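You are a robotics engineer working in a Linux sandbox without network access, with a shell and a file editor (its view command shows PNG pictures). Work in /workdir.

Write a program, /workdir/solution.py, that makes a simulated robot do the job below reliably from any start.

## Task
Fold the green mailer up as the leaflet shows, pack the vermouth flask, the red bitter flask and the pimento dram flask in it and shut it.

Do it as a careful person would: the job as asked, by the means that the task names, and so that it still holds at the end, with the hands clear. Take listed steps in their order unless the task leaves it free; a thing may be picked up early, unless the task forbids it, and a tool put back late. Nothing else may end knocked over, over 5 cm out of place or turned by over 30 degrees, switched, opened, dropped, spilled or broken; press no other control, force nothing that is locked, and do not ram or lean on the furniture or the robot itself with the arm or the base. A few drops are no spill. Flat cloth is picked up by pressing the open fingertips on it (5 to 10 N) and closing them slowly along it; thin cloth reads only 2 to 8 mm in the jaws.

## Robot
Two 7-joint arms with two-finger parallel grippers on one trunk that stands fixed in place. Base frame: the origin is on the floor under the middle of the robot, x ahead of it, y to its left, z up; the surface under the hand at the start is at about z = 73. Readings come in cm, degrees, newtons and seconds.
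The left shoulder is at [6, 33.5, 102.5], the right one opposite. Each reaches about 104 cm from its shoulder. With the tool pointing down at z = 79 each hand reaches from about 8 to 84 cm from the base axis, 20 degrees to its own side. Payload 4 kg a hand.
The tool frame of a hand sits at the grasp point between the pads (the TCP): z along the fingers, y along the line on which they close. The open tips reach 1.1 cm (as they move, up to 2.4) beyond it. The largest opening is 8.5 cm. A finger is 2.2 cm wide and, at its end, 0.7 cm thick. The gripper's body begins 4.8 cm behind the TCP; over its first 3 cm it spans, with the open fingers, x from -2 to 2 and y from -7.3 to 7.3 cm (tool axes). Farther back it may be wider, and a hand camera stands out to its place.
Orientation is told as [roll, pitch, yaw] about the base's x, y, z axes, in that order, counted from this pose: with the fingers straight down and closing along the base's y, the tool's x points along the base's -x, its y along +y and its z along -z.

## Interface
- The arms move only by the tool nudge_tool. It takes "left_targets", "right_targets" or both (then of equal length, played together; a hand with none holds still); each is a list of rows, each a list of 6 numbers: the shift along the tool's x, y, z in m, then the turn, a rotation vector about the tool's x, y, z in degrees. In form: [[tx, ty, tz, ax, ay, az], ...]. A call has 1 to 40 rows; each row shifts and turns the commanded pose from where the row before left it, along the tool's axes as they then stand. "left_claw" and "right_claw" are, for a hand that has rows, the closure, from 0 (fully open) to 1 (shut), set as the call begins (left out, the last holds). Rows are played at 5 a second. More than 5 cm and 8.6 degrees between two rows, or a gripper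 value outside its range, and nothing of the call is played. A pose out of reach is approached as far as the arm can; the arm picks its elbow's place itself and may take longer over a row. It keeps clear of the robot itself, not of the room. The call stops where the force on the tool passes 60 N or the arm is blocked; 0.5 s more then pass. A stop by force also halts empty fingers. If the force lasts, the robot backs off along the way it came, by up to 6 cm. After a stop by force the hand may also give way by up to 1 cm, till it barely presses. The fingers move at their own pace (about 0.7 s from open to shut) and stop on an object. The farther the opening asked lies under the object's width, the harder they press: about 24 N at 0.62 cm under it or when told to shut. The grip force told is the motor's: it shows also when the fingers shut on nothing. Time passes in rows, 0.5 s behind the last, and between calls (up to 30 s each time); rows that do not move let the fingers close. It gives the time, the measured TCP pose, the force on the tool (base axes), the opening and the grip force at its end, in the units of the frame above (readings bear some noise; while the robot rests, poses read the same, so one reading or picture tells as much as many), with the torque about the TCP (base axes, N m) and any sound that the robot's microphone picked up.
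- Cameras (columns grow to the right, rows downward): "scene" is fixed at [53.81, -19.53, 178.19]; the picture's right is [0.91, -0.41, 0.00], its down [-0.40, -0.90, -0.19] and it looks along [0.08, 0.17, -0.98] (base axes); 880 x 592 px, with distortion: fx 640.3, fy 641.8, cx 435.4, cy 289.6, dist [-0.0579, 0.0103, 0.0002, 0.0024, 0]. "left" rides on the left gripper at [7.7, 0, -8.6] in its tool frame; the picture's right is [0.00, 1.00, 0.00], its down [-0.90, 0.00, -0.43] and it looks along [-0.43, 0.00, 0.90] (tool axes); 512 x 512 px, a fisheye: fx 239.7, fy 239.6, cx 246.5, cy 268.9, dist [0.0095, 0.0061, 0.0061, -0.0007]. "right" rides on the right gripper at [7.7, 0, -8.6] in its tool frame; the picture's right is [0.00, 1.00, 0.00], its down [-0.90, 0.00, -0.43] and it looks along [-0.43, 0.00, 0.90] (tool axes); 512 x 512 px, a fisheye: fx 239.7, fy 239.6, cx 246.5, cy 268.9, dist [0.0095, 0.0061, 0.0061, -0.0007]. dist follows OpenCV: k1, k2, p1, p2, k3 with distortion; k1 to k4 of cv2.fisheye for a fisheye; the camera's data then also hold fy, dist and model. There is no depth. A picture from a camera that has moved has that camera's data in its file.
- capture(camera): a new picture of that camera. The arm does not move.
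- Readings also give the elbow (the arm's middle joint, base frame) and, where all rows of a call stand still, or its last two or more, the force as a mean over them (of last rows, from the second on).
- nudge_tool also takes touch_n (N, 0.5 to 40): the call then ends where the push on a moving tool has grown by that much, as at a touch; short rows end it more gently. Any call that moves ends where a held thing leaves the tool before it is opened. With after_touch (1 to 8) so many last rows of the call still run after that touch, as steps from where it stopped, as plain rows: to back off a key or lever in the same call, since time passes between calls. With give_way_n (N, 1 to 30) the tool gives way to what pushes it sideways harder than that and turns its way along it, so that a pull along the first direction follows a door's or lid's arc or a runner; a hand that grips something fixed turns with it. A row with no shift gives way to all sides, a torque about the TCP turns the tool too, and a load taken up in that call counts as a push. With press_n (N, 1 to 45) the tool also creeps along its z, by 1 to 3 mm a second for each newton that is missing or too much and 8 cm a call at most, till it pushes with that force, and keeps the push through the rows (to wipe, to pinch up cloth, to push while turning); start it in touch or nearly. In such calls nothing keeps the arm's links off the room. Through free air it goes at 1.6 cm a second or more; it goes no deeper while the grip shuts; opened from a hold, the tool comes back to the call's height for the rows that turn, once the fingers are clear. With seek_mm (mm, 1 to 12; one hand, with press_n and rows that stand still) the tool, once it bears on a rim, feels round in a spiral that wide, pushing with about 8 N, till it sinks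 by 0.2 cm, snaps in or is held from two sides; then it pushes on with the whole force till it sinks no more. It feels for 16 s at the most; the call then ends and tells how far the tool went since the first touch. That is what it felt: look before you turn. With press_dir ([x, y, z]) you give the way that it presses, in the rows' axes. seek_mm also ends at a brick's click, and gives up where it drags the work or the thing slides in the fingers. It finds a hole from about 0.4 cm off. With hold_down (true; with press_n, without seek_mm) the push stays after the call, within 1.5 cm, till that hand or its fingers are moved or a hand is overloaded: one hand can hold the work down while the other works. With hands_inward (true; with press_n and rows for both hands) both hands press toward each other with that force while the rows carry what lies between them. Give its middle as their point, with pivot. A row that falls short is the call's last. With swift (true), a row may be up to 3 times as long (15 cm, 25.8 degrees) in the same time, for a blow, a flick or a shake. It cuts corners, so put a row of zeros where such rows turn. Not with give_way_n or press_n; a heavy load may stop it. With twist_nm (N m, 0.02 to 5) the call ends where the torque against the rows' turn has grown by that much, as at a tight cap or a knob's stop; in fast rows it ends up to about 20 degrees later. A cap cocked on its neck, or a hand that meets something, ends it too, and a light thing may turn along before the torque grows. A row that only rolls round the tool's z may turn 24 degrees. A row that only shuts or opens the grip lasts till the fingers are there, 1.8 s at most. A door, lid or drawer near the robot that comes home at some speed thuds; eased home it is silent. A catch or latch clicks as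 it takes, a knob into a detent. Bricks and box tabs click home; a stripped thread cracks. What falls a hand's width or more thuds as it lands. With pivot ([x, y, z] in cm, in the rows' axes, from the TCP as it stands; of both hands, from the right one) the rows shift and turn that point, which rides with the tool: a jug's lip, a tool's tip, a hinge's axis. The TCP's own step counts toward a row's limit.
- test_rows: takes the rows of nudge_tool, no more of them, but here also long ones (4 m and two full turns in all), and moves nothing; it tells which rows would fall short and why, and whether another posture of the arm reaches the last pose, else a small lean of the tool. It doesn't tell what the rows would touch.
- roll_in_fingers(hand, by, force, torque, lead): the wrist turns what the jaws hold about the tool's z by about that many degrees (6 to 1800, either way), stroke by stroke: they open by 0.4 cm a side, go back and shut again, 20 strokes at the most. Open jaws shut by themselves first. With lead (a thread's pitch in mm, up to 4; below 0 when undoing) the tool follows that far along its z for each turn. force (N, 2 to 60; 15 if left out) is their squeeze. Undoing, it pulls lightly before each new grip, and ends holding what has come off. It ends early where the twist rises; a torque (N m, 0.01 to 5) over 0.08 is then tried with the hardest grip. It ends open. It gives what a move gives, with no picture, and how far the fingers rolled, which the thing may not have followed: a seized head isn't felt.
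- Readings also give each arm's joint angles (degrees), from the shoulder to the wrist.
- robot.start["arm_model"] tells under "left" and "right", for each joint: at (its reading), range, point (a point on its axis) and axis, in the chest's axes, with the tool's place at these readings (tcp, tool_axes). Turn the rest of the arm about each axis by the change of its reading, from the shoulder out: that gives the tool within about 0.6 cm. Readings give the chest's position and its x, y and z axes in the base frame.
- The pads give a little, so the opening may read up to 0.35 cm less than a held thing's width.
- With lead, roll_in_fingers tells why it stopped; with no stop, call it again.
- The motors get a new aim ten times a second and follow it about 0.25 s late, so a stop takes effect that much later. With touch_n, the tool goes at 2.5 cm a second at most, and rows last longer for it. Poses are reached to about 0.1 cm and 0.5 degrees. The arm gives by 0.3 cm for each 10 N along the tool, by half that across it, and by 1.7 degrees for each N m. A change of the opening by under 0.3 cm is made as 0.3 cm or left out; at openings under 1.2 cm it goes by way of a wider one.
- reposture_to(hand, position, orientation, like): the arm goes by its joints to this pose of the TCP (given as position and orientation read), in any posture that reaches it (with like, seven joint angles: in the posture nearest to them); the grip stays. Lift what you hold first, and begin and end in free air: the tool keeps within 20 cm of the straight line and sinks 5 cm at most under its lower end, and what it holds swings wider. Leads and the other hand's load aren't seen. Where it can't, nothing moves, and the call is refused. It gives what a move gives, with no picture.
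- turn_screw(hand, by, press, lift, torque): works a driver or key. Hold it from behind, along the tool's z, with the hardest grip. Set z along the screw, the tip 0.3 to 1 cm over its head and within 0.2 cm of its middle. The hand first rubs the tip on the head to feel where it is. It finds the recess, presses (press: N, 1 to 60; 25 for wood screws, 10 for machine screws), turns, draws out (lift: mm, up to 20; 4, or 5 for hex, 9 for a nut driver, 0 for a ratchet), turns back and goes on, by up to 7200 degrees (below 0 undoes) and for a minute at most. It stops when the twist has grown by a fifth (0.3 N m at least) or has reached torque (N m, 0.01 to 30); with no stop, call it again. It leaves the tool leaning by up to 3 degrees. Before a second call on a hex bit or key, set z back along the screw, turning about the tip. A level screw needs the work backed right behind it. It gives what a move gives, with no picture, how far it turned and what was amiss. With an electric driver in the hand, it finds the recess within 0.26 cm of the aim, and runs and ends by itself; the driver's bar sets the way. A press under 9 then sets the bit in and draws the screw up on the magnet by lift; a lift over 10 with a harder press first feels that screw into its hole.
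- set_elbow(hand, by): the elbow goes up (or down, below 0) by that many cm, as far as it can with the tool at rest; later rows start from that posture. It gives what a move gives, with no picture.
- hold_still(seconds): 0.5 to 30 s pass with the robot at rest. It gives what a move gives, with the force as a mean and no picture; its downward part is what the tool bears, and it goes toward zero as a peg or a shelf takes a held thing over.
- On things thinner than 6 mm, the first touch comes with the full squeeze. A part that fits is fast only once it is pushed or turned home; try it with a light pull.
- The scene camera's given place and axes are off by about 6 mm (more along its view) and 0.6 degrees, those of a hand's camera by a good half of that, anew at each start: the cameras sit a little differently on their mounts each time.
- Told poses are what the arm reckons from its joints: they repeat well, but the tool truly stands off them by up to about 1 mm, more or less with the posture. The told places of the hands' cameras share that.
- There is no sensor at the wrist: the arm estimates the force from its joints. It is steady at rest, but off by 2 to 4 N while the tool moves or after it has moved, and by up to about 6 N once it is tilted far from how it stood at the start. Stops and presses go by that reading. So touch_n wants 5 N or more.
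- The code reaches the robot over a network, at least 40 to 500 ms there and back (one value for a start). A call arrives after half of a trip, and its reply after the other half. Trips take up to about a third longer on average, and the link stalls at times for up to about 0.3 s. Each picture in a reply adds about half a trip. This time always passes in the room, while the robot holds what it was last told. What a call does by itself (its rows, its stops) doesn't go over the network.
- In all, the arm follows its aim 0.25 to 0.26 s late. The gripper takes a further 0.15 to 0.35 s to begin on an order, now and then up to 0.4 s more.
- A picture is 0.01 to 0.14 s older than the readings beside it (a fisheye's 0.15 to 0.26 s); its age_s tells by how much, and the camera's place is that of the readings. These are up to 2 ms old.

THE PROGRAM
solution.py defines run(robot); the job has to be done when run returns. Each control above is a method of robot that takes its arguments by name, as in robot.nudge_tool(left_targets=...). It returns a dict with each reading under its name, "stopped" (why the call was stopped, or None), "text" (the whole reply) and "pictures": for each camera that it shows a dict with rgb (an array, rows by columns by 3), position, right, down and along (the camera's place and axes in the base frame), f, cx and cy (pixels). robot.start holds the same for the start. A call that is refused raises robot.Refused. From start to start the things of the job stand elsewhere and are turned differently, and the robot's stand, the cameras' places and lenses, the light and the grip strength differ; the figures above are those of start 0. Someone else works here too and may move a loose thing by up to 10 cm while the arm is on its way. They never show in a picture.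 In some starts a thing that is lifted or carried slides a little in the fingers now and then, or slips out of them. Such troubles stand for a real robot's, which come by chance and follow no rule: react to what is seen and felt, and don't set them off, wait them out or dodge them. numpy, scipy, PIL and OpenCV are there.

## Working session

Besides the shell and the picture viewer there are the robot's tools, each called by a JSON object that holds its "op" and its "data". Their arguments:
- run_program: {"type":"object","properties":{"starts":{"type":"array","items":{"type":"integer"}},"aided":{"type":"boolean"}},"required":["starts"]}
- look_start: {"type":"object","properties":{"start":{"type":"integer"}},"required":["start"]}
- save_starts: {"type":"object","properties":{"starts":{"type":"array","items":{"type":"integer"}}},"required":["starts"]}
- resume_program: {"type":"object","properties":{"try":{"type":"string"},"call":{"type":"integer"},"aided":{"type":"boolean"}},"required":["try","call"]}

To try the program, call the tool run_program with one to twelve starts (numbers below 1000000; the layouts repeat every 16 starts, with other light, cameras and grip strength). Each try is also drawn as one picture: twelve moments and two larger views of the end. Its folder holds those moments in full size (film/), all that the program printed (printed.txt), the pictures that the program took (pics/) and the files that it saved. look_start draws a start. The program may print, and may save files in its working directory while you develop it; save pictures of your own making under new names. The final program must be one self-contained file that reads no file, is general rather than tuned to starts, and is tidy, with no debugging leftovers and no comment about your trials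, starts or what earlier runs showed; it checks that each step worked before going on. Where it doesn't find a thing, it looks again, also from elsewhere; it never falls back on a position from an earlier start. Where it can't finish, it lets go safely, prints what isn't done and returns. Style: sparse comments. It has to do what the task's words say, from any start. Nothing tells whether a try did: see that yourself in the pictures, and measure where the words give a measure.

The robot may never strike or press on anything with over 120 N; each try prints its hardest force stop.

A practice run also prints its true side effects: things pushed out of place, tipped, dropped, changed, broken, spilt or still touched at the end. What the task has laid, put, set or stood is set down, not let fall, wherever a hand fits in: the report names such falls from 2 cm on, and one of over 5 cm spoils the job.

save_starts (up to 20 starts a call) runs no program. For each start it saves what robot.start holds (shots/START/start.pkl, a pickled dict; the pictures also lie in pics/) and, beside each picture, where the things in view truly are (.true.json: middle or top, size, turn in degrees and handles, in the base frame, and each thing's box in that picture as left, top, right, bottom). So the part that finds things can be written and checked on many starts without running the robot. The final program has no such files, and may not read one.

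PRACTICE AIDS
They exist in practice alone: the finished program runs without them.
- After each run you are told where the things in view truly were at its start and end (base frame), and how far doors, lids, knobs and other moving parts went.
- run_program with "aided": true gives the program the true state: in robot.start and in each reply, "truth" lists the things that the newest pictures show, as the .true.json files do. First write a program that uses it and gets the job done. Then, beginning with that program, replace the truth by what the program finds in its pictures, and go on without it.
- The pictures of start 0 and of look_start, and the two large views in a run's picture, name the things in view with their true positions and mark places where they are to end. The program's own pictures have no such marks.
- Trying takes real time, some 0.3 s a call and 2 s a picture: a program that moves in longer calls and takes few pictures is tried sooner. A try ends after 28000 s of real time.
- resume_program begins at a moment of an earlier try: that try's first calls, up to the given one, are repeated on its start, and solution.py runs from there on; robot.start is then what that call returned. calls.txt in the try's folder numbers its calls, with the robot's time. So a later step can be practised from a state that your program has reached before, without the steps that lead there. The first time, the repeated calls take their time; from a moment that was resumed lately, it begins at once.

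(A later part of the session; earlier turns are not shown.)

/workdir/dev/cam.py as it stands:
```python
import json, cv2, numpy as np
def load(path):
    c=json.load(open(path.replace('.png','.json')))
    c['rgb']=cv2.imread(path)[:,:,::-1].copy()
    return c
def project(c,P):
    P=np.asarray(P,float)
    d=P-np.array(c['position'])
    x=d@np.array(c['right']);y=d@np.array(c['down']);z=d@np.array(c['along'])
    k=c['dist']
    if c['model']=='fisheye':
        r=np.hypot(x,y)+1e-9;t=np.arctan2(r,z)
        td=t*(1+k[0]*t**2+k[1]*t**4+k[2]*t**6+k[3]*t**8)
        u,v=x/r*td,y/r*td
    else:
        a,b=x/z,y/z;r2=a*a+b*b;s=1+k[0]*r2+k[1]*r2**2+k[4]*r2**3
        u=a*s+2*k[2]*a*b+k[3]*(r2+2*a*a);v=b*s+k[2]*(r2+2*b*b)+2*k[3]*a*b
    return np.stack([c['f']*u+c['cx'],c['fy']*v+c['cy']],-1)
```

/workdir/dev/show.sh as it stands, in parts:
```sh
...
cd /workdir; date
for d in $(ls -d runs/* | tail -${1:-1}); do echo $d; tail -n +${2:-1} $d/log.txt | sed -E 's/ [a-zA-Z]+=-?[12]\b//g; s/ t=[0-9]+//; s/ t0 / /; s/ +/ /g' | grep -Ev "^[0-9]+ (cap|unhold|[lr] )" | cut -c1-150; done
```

View /workdir/start0/pics/000_scene.png

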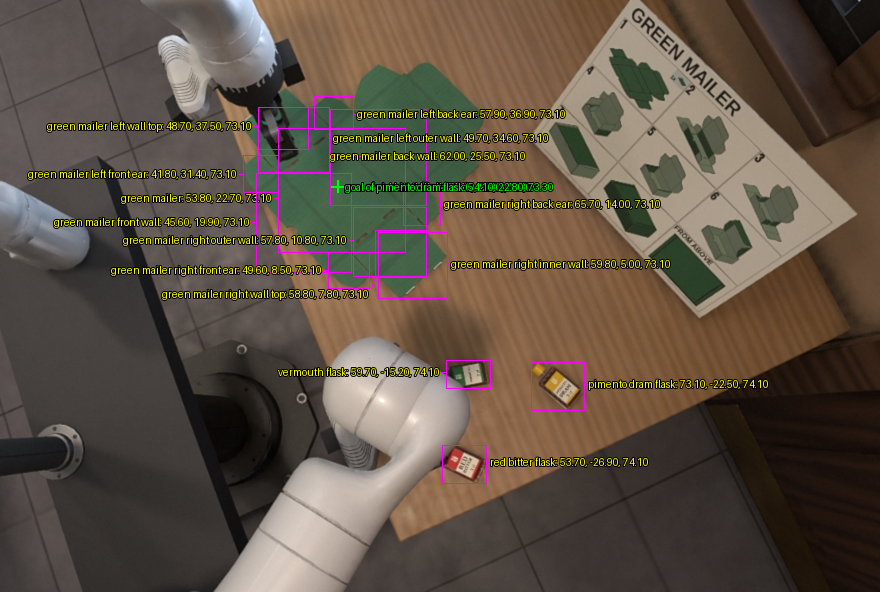

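```bash
cd /workdir && cat dev/ortho16.py && ls pics shots/1 shots/1/pics && python3 -c "
import json
for k in range(16):
    t=json.load(open(f'shots/{k}/pics/000_scene.true.json'))
    t=t if isinstance(t,list) else t.get('things',t)
    print(k,[(x['name'][:12],[round(v,1) for v in x.get('centre',x.get('top',[0,0,0]))[:3]],x.get('yaw')) for x in t if 'mailer ' not in x['name']])
"
```

```text
import sys,json,glob,cv2,numpy as np,pickle
sys.path.insert(0,'/workdir/dev')
from cam import *
ims=[]
sc=3.2
for k in range(16):
    st=pickle.load(open(f'shots/{k}/start.pkl','rb'));c=st['pictures']['scene']
    xs=100-np.arange(int(90*sc))/sc;ys=75-np.arange(int(125*sc))/sc
    P=np.stack(np.broadcast_arrays(xs[:,None],ys[None],73.0),-1)
    uv=project(c,P).astype(np.float32)
    im=cv2.remap(c['rgb'][:,:,::-1],uv[...,0],uv[...,1],cv2.INTER_LINEAR)
    q=lambda x,y:(int((75-y)*sc),int((100-x)*sc))
    for x in (20,40,60,80): cv2.line(im,q(x,75),q(x,70),(0,255,255),1)
    for y in (-40,-20,0,20,40,60): cv2.line(im,q(100,y),q(96,y),(0,255,255),1)
    T={}
    for f in glob.glob(f'shots/{k}/pics/*.true.json'):
        j=json.load(open(f))
        for t in (j if isinstance(j,list) else j.get('things',[])): T[t['name']]=t
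    m=T.get('green mailer',{})
    print(k,m.get('centre'),m.get('size'),m.get('yaw'),[(n[0],t['centre'],t['yaw']) for n,t in T.items() if 'flask' in n],{n for n in T if 'mailer' not in n and 'flask' not in n} or '')
    cv2.putText(im,str(k),(3,30),0,0.7,(0,255,255),2);ims.append(im)
cv2.imwrite('pics/a.jpg',np.vstack([np.hstack(ims[i:i+4]) for i in range(0,16,4)]),[1,88])
pics:
a.jpg
a.png
all0.jpg
all1.jpg
leaf.png

shots/1:
pics
start.pkl

shots/1/pics:
000_left.json
000_left.png
000_left.true.json
000_right.json
000_right.png
000_right.true.json
000_scene.json
000_scene.png
000_scene.true.json
0 [('green mailer', [53.8, 22.7, 73.1], -71.0), ('vermouth fla', [59.7, -15.2, 74.1], 76.0), ('red bitter f', [53.7, -26.9, 74.1], 41.0), ('pimento dram', [73.1, -22.5, 74.1], 26.0)]
1 [('green mailer', [42.6, 16.0, 73.1], -94.0), ('vermouth fla', [31.9, -9.3, 74.1], 152.0), ('red bitter f', [57.6, -3.6, 74.1], 110.0), ('pimento dram', [56.7, -16.8, 74.1], 165.0)]
2 [('green mailer', [49.9, 19.1, 73.2], -146.0), ('vermouth fla', [59.0, -29.4, 74.1], 119.0), ('red bitter f', [60.4, -16.7, 74.1], -168.0), ('pimento dram', [42.4, -24.5, 74.1], -82.0)]
3 [('green mailer', [36.9, 20.9, 73.1], -112.0), ('vermouth fla', [43.8, -6.4, 74.1], 133.0), ('red bitter f', [46.8, -18.0, 74.1], 126.0), ('pimento dram', [59.6, -9.4, 74.1], -52.0)]
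4 [('green mailer', [45.1, 28.2, 73.2], 21.0), ('vermouth fla', [47.0, -16.5, 74.1], 95.0), ('red bitter f', [35.9, -0.2, 74.1], -81.0), ('pimento dram', [52.6, -2.8, 74.1], -92.0), ('leaflet', [78.6, 26.6, 86.3], -93.0)]
5 [('green mailer', [31.8, 4.0, 73.2], -91.0), ('vermouth fla', [27.8, -17.6, 74.4], 39.0), ('red bitter f', [41.3, -31.2, 74.1], 80.0), ('pimento dram', [47.4, -20.8, 74.1], 16.0)]
6 [('green mailer', [40.3, 20.4, 73.1], -64.0), ('vermouth fla', [38.3, -4.7, 74.1], 139.0), ('red bitter f', [33.9, -22.0, 74.1], -115.0), ('pimento dram', [49.0, -14.7, 74.1], 130.0)]
7 [('green mailer', [41.5, 22.2, 73.1], -82.0), ('vermouth fla', [27.0, -9.0, 74.1], -82.0), ('red bitter f', [36.1, -23.9, 74.1], -45.0), ('pimento dram', [49.4, -8.9, 74.1], -17.0)]
8 [('green mailer', [46.5, 9.1, 73.2], -126.0), ('vermouth fla', [37.1, -14.1, 74.2], -4.0), ('red bitter f', [60.5, -10.8, 74.4], -115.0), ('pimento dram', [61.8, -21.7, 74.1], 56.0)]
9 [('green mailer', [34.4, 23.2, 73.2], -111.0), ('vermouth fla', [39.1, -4.1, 74.1], 148.0), ('red bitter f', [37.5, -16.7, 74.1], -71.0), ('pimento dram', [25.8, -5.5, 74.1], -36.0)]
10 [('green mailer', [42.4, 12.7, 73.2], -72.0), ('vermouth fla', [40.4, -4.3, 74.4], -95.0), ('red bitter f', [34.0, -14.1, 74.1], -118.0), ('pimento dram', [56.2, -8.3, 74.1], -45.0)]
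11 [('green mailer', [47.1, 15.0, 73.2], -89.0), ('vermouth fla', [33.7, -3.2, 74.1], -114.0), ('red bitter f', [33.7, -14.1, 74.1], 62.0), ('pimento dram', [51.3, -11.5, 74.1], -7.0)]
12 [('green mailer', [43.6, 14.4, 73.2], -122.0), ('vermouth fla', [40.2, -19.8, 74.1], 145.0), ('red bitter f', [53.8, -7.1, 74.4], -6.0), ('pimento dram', [53.4, -20.1, 74.1], 127.0)]
13 [('green mailer', [48.9, 10.4, 73.1], -69.0), ('vermouth fla', [34.1, -29.0, 74.1], 177.0), ('red bitter f', [31.5, -18.2, 74.1], 67.0), ('pimento dram', [46.2, -14.8, 74.1], 45.0)]
14 [('green mailer', [40.5, 25.8, 73.2], -119.0), ('vermouth fla', [61.5, -10.5, 74.1], -28.0), ('red bitter f', [38.3, 1.2, 74.1], 67.0), ('pimento dram', [35.8, -20.5, 74.1], -5.0)]
15 [('green mailer', [35.5, 15.2, 73.1], -101.0), ('vermouth fla', [49.9, -30.6, 74.1], 149.0), ('red bitter f', [35.5, -25.7, 74.1], 79.0), ('pimento dram', [39.6, -14.8, 74.1], -65.0)]
```

View /workdir/pics/leaf.png

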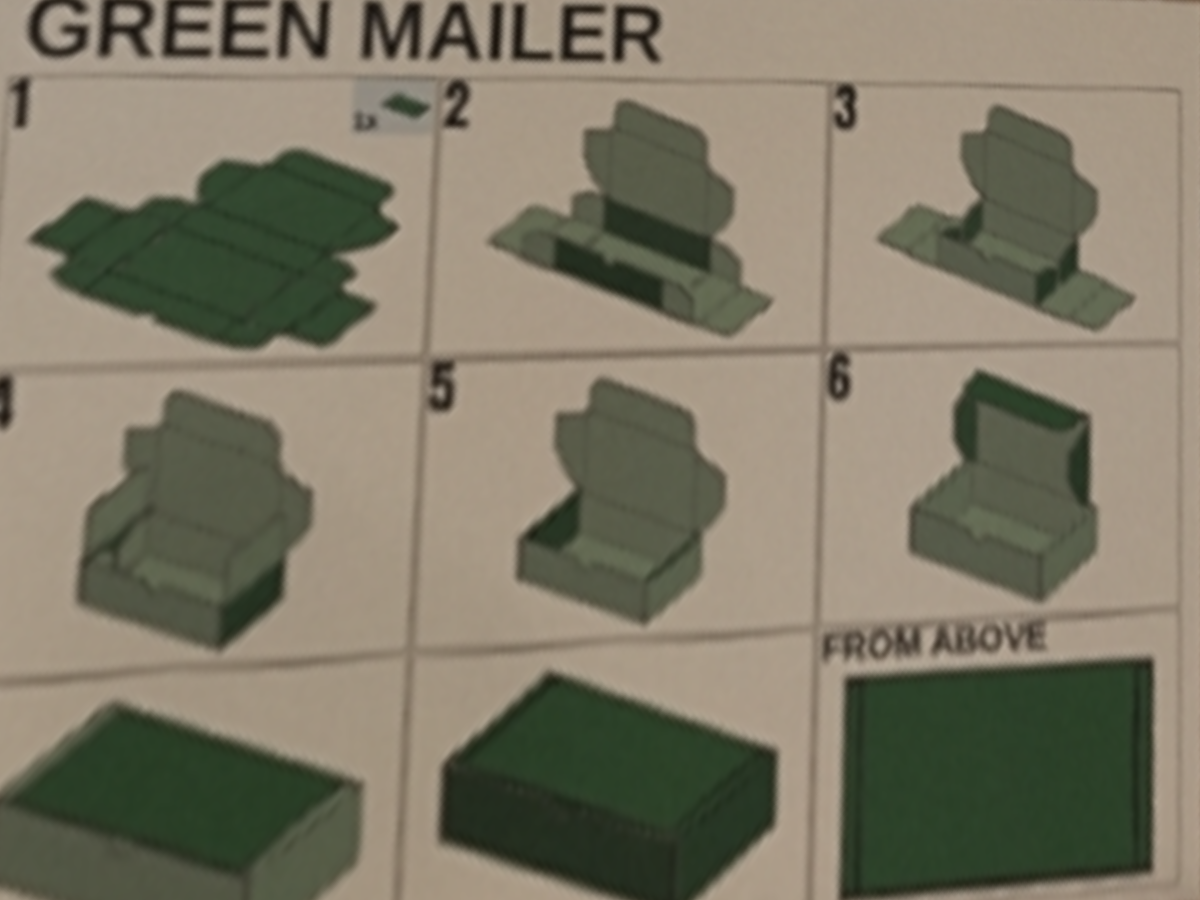

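View /workdir/pics/a.jpg

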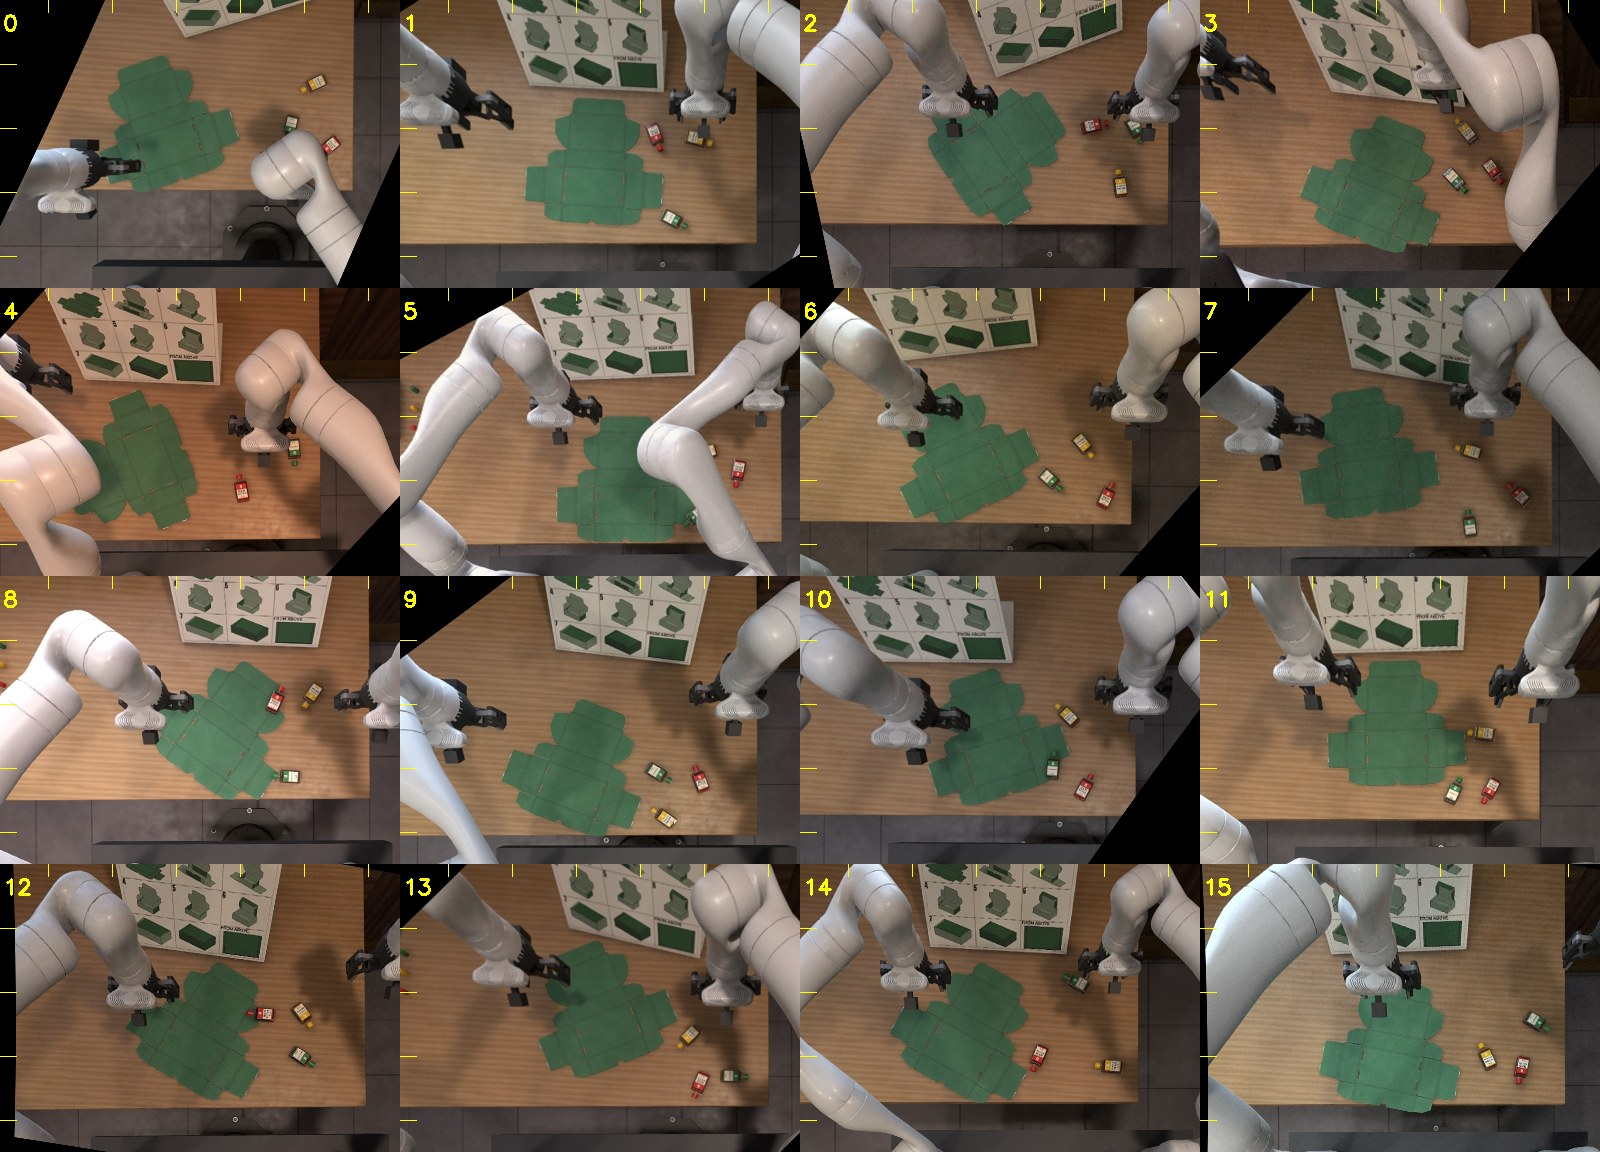

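```bash
cd /workdir && for r in 020 021 022 023 024 025 026 027 028 029 030; do for d in runs/${r}*; do echo "== $d"; cat $d/log.txt | sed -E 's/ [a-zA-Z]+=-?[12]\b//g; s/ +/ /g' | grep -Ev "^[0-9]+ (unhold|[lr] )" | cut -c1-170 | wc -l; done; done; cat runs/021*/log.txt | sed -E 's/ [a-zA-Z]+=-?[12]\b//g; s/ +/ /g' | cut -c1-160
```

```text
== runs/020_start1
87
== runs/021_start1
109
== runs/022_start1
18
== runs/023_start1
22
== runs/024_start1
24
== runs/025_start1
42
== runs/026_start1
23
== runs/027_start1
50
== runs/028_start1
29
== runs/029_start1
20
== runs/030_start1
11
1 cap scene box 42.6,16.0,73.1 -94 t0 
2 t=6 r 11.92,-14.01,14.37 f-0,1,1 w8.5 | box 0.0,0.0,0.1 -94 t0 
3 t=10 l 2.62,8.56,3.23 f-1,0,-1 w0.0 | 
4 hold t=11 l 2.71,8.59,2.80 f-5,-7,36 w0.0 | box 0.0,0.0,0.2 -94 t0 
5 t=13 r 4.90,-13.30,4.10 f0,1,0 w5.0 | 
6 at t=14 r 4.90,-12.77,2.11 f-0,-1,3 w5.0 | 
7 ratchet t=19 r 5.07,-6.04,13.69 f-1,-4,-2 w5.0 | box -0.0,2.2,4.7 -94 t50 F=5 B=50 ro=3 
8 rel t=21 r 5.02,-14.06,5.23 f-0,1,-2 w5.0 | box -0.0,0.3,1.9 -94 t18 B=18 ro=3 
9 t=23 r 16.93,-13.95,17.22 f-1,-1,-1 w5.0 | B=18 ro=3 
10 unhold t=24 l 2.64,8.76,2.86 f-3,1,12 w0.0 | box -0.0,0.3,2.0 -94 t18 B=18 
11 unhold t=26 l 2.69,8.50,18.15 f-1,1,-1 w0.0 | box -0.0,0.3,2.0 -93 t18 B=18 
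12 cap scene B=18
13 t=29 l -10.18,-4.27,2.78 f-2,1,-0 w0.0 | box 0.0,-0.4,0.2 -93 t0 B=17 
14 hold t=30 l -10.19,-4.36,2.38 f-7,1,35 w0.0 | box 0.0,-0.4,0.1 -93 t0 B=17 
15 under t=36 r 9.09,25.48,3.34 f-1,1,-0 w0.0 | box 0.0,0.0,0.1 -93 t0 B=17 
16 over t=40 r 7.86,0.96,18.85 f-1,2,-0 w0.0 | B=104 L=8 
17 over t=42 r 7.89,-7.73,13.31 f-2,3,0 w0.0 | B=135 L=11 
18 cap scene B=135 L=11
19 wait t=51 l -10.17,-4.01,2.38 f-7,1,35 w0.0 r 7.89,-7.71,13.36 f-1,2,1 w0.0 | B=135 L=11 
20 rel t=55 r 7.96,17.97,15.02 f-1,3,1 w0.0 | B=78 
21 out t=57 r 21.85,19.91,18.01 f-1,2,-2 w0.0 | B=78 
22 unhold t=58 l -10.18,-4.01,2.43 f-4,-0,11 w0.0 | B=77 
23 unhold t=59 l -18.18,-4.06,6.05 f-3,2,-2 w0.0 | box -0.2,-0.0,0.1 -94 t0 B=77 
24 cap scene B=77
25 t=64 r 9.93,-13.97,14.35 f0,1,0 w0.0 | box 0.0,0.0,0.1 -94 t0 B=77 
26 t=68 l -14.92,2.53,8.38 f-4,3,-0 w0.0 | B=77 
27 t=70 l -9.98,2.53,2.61 f-3,1,1 w0.0 | B=77 
28 hold t=71 l -9.98,2.51,2.10 f-5,-3,36 w0.0 | box 0.0,0.0,0.2 -94 t0 B=77 
29 t=73 r -4.86,-13.26,4.20 f0,1,1 w5.0 | B=77 
 resync right [-0.08 -0.07 0.11]
30 at t=75 r -4.78,-12.79,2.11 f-1,-3,4 w5.0 | B=77 
31 ratchet t=79 r -4.69,-11.40,4.42 f1,-12,1 w5.0 | box 0.1,0.5,0.2 -92 t0 F=38 B=77 
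32 off t=81 r -4.65,-13.30,4.31 f-1,1,0 w5.0 | F=14 B=77 
 resync right [ 0.04 1.1 -0.11]
33 t=82 r -2.57,-14.13,2.58 f-1,1,0 w0.0 | box 0.0,0.0,0.2 -92 t0 F=14 B=77 
34 to90 t=85 r -2.71,-7.95,6.22 f-1,-5,1 w0.0 | box 0.0,0.0,0.1 -92 t0 F=83 B=77 
35 to135 t=86 r -2.71,-4.99,5.48 f-1,-4,5 w0.0 | F=129 B=77 
36 to138 t=87 r -2.72,-4.85,5.38 f-0,-4,4 w0.0 | F=131 B=77 
37 wait t=96 l -9.97,2.61,2.08 f-3,1,34 w0.0 r -2.71,-4.81,5.36 f-0,-4,4 w0.0 | F=132 B=77 
38 rel t=98 r -2.57,-10.16,5.67 f-0,1,-1 w0.0 | box 0.0,0.0,0.2 -92 t0 F=78 B=77 
39 up t=100 r -2.57,-11.22,17.72 f-1,-0,-0 w0.0 | box 0.0,0.0,0.1 -92 t0 F=78 B=77 
40 unhold t=100 l -9.98,2.61,2.09 f-3,3,12 w0.0 | F=78 B=77 
41 unhold t=103 l -21.73,0.15,9.56 f-3,1,0 w0.0 | box -0.4,-0.3,0.1 -91 t0 F=78 B=76 
42 t=108 r 21.98,-8.06,14.52 f-3,-1,1 w0.0 | 
 resync right [-0.02 -0.06 0.13]
43 cap scene 
44 t=113 r 4.46,-2.06,14.83 f-1,1,-0 w0.0 | box 0.0,0.0,0.1 -91 t0 F=78 
 resync right [ 0.09 -0.06 -0.13]
45 t=114 r 3.32,-1.00,3.33 f-1,1,1 w0.0 | F=78 B=76 
46 hold t=116 r 3.28,-0.99,2.85 f10,-6,36 w0.0 | box -0.1,0.1,0.1 -91 t0 F=78 B=76 
47 t=118 l -24.00,-6.04,11.40 f-4,3,-1 w0.0 | box 0.0,0.0,0.1 -91 t0 F=78 B=76 
48 t=120 l -15.52,-9.46,3.62 f-3,1,-2 w0.0 | F=78 B=76 
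 resync left [-0.1 -0.09 0.05]
49 ear t=124 l -8.56,-3.92,3.55 f-4,2,-0 w0.0 | F=70 B=76 lfe=155 
50 wait t=131 l -8.57,-3.93,3.57 f-4,2,0 w0.0 r 3.36,-1.07,2.85 f9,-6,36 w0.0 | box -0.1,-0.0,0.1 -91 t0 F=69 B=76 lfe=155 
51 rel t=133 l -19.52,0.02,4.37 f-3,0,-2 w0.0 | F=69 B=76 lfe=91 
52 t=135 l -15.45,9.43,3.59 f-7,1,1 w0.0 | F=69 B=76 
53 ear t=138 l -8.64,4.04,3.56 f-4,-1,-2 w0.0 | F=69 B=68 lfe=91 lbe=156 
54 wait t=145 l -8.63,4.03,3.65 f-4,-1,-2 w0.0 r 3.33,-1.06,2.85 f9,-5,36 w0.0 | F=69 B=67 lfe=91 lbe=155 
55 rel t=148 l -19.47,0.11,4.35 f-3,2,-1 w0.0 | F=69 B=67 lfe=91 lbe=91 
56 t=150 l -21.47,-4.00,15.91 f-2,1,-2 w0.0 | F=69 B=67 lfe=91 lbe=91 
57 unhold t=151 r 3.35,-1.01,2.87 f4,-2,17 w0.0 | F=69 B=67 lfe=91 lbe=91 
58 unhold t=153 r 9.33,-3.07,13.93 f-0,-0,0 w0.0 | box 0.1,-0.1,0.1 -91 t0 F=69 lfe=91 
59 t=157 r 21.64,-6.16,15.63 f-1,2,0 w0.0 | lfe=91 lbe=91 
 resync right [-0.05 -0.16 -0.06]
60 cap scene lfe=91 lbe=91
61 t=162 l -4.49,-1.89,14.99 f-3,-1,-3 w0.0 | box 0.0,0.0,0.1 -91 t0 F=69 B=67 lfe=91 lbe=91 
 resync left [-0.12 0.11 0.03]
62 t=163 l -3.36,-1.08,3.25 f-4,0,1 w0.0 | F=69 B=67 lfe=91 lbe=91 
63 hold t=165 l -3.33,-1.09,2.81 f-4,-2,36 w0.0 | F=69 B=67 lfe=91 lbe=91 
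64 t=167 r 15.41,-9.34,3.66 f1,1,5 w0.0 | F=69 B=67 lfe=91 lbe=91 
 resync right [-0. 0.04 0.09]
65 ear t=172 r 8.59,-3.83,3.51 f1,4,1 w0.0 | F=69 B=67 lfe=91 rfe=154 lbe=91 
66 wait t=178 l -3.33,-1.07,2.81 f-4,-2,36 w0.0 r 8.59,-3.84,3.49 f0,4,1 w0.0 | F=69 B=67 lfe=91 rfe=154 lbe=91 
67 rel t=181 r 19.56,0.12,4.20 f-2,2,-1 w0.0 | F=69 B=67 lfe=91 rfe=91 lbe=91 
68 t=183 r 15.51,9.55,3.38 f-1,3,-0 w0.0 | F=69 B=67 lfe=91 lbe=91 
 resync right [ 0.09 0.18 -0.19]
69 ear t=186 r 8.52,3.96,3.57 f-1,-1,0 w0.0 | F=69 B=68 lfe=91 rfe=91 lbe=91 rbe=153 
70 wait t=193 l -3.33,-1.06,2.81 f-4,-2,36 w0.0 r 8.49,3.99,3.60 f-0,-1,0 w0.0 | F=69 B=68 lfe=91 rfe=91 lbe=91 rbe=154 
71 rel t=195 r 19.46,-0.09,4.37 f-1,3,0 w0.0 | box -0.0,0.1,0.1 -91 t0 F=69 B=68 lfe=91 rfe=91 lbe=91 rbe=90 
72 cap scene F=69 B=68 lfe=91 rfe=91 lbe=91 rbe=90
73 t=200 r 23.47,-0.07,3.95 f-0,-1,1 w5.7 | box 0.0,0.0,0.1 -91 t0 F=69 B=68 lfe=91 rfe=91 lbe=91 rbe=90 
74 at t=201 r 22.97,-0.11,1.98 f2,-0,3 w5.7 | F=69 B=68 lfe=91 rfe=91 lbe=91 rbe=90 
75 ratchet t=206 r 15.91,-0.01,11.19 f1,0,-2 w5.7 | F=69 B=68 lfe=91 rfe=91 lbe=91 rbe=90 ro=58 rt=9 ri=8 
76 rel t=207 r 24.25,-0.09,3.97 f-2,1,-0 w5.7 | F=69 B=68 lfe=91 rfe=91 lbe=91 rbe=90 ro=25 
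77 t=211 r 24.87,-0.05,3.16 f0,2,1 w0.0 | F=69 B=68 lfe=91 rfe=91 lbe=91 rbe=90 ro=25 
78 up t=214 r 14.03,0.00,11.21 f0,2,-1 w0.0 | F=69 B=68 lfe=91 rfe=91 lbe=91 rbe=90 ro=74 rt=7 ri=6 
79 open t=215 r 13.40,0.01,9.55 f0,2,1 w5.2 | F=69 B=68 lfe=91 rfe=91 lbe=91 rbe=90 ro=85 rt=6 ri=5 
80 roll90 t=217 r 8.47,0.08,6.99 f0,1,4 w5.2 | F=69 B=68 lfe=91 rfe=110 lbe=91 rbe=110 ro=96 rt=42 ri=38 
81 wait t=221 l -3.31,-1.12,2.81 f-3,-2,36 w0.0 r 8.50,0.08,6.94 f0,-0,3 w5.2 | F=69 B=68 lfe=91 rfe=109 lbe=91 rbe=109 ro=96 rt=42 ri=39 
82 rel t=224 r 19.46,-0.04,9.48 f-2,2,2 w5.2 | F=69 B=68 lfe=91 rfe=91 lbe=91 rbe=90 ro=53 rt=20 ri=20 
83 unhold t=224 l -3.36,-1.08,2.85 f-4,3,9 w0.0 | F=69 B=68 lfe=91 rfe=91 lbe=91 rbe=90 ro=53 rt=20 ri=20 
84 unhold t=226 l -9.38,-3.19,14.45 f-2,1,-1 w0.0 | F=69 lfe=91 rfe=91 lbe=91 rbe=90 ro=53 rt=20 ri=20 
85 cap scene F=69 lfe=91 rfe=91 lbe=91 rbe=90 ro=53 rt=20 ri=20
86 t=228 l -9.51,0.00,9.12 f1,1,1 w8.5 | lfe=91 rfe=91 lbe=91 rbe=90 ro=53 rt=20 ri=20 
87 ears t=230 l -9.50,0.05,6.99 f-1,2,4 w8.5 | lfe=91 rfe=91 lbe=91 rbe=90 ro=53 rt=20 ri=20 
88 ears t=231 l -9.34,0.05,7.36 f-2,2,4 w6.8 | F=78 B=76 lfe=94 lbe=94 ro=53 rt=20 ri=20 
89 ears t=232 l -9.00,0.06,7.40 f-2,3,4 w5.3 | F=86 B=83 lfe=97 lbe=99 ro=53 rt=20 ri=20 
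90 ears t=233 l -8.72,0.12,7.22 f-3,2,5 w4.0 | F=88 B=89 lfe=98 lbe=103 ro=53 rt=20 ri=20 
91 hold t=235 l -8.64,0.14,6.52 f-3,0,17 w4.2 | F=92 B=92 lfe=98 lbe=103 ro=53 rt=20 ri=20 
92 cap scene F=92 B=92 lfe=98 lbe=103 ro=53 rt=20 ri=20
93 open t=238 r 13.40,0.02,9.51 f0,1,0 w5.2 | lfe=97 rfe=91 lbe=102 rbe=90 ro=68 rt=23 ri=21 
94 roll90 t=239 r 8.49,0.05,6.89 f-2,1,4 w5.2 | lfe=97 rfe=91 lbe=102 rbe=90 ro=90 rt=49 ri=41 
95 roll t=240 r 8.15,0.09,6.13 f2,-0,4 w5.2 | lfe=97 rfe=91 lbe=102 rbe=90 ro=90 rt=57 ri=50 
96 roll t=242 r 7.23,0.08,4.59 f-1,1,2 w5.2 | B=91 lfe=97 rfe=91 lbe=102 rbe=90 ro=90 rt=61 ri=63 
97 cap right B=91 lfe=97 rfe=91 lbe=102 rbe=90 ro=90 rt=61 ri=63
98 close t=244 r 7.89,0.05,4.33 f2,1,0 w4.3 | B=91 lfe=97 rfe=91 lbe=102 rbe=90 ro=88 rt=29 ri=108 
99 close t=245 r 8.03,-0.00,4.39 f-2,-1,1 w4.1 | box -0.1,-0.0,0.1 -91 t0 lfe=98 rfe=91 lbe=102 rbe=90 ro=89 rt=43 ri=99 LEFT
100 close t=246 r 8.66,-0.02,4.42 f-1,-1,3 w2.4 | lfe=98 rfe=91 lbe=103 rbe=90 ro=89 rt=47 ri=112 
101 close t=247 r 9.01,0.01,4.36 f-3,-0,0 w1.8 | lfe=98 rfe=90 lbe=103 rbe=90 ro=90 rt=48 ri=119 
102 close t=248 r 9.19,-0.00,4.41 f-4,0,-1 w1.4 | lfe=98 rfe=90 lbe=103 rbe=90 ro=90 rt=48 ri=124 
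103 pinch t=250 r 9.33,-0.01,4.37 f-5,-0,0 w0.9 | lfe=98 rfe=90 lbe=103 rbe=90 ro=91 rt=55 ri=124 
104 cap right lfe=98 rfe=90 lbe=103 rbe=90 ro=91 rt=56 ri=124
105 open t=253 r 9.30,-0.06,4.38 f-2,-1,-0 w2.6 | lfe=98 rfe=90 lbe=103 rbe=90 ro=90 rt=52 ri=114 
106 cap right lfe=98 rfe=90 lbe=103 rbe=90 ro=90 rt=52 ri=114
107 up t=254 r 9.54,-0.03,14.47 f-0,1,-1 w2.6 | F=92 B=91 lfe=99 lbe=104 rt=30 ri=71 
108 t=256 r 20.13,-6.03,18.40 f-1,0,-0 w2.6 | F=92 B=91 L=-8 lfe=99 lbe=104 rt=30 ri=71 
 resync right [ 0.13 -0.03 0.01]
109 unhold t=258 l -8.68,0.07,5.66 f0,3,5 w4.2 | F=89 B=88 L=-3 lfe=97 lbe=102 rt=30 ri=71 
110 unhold t=259 l -13.28,-1.80,10.53 f-1,1,-1 w4.1 | box -0.1,-0.1,0.1 -91 t0 F=78 B=78 lfe=91 lbe=91 rt=30 ri=71 LEFT
111 cap scene F=78 B=78 lfe=91 lbe=91 rt=30 ri=71
```

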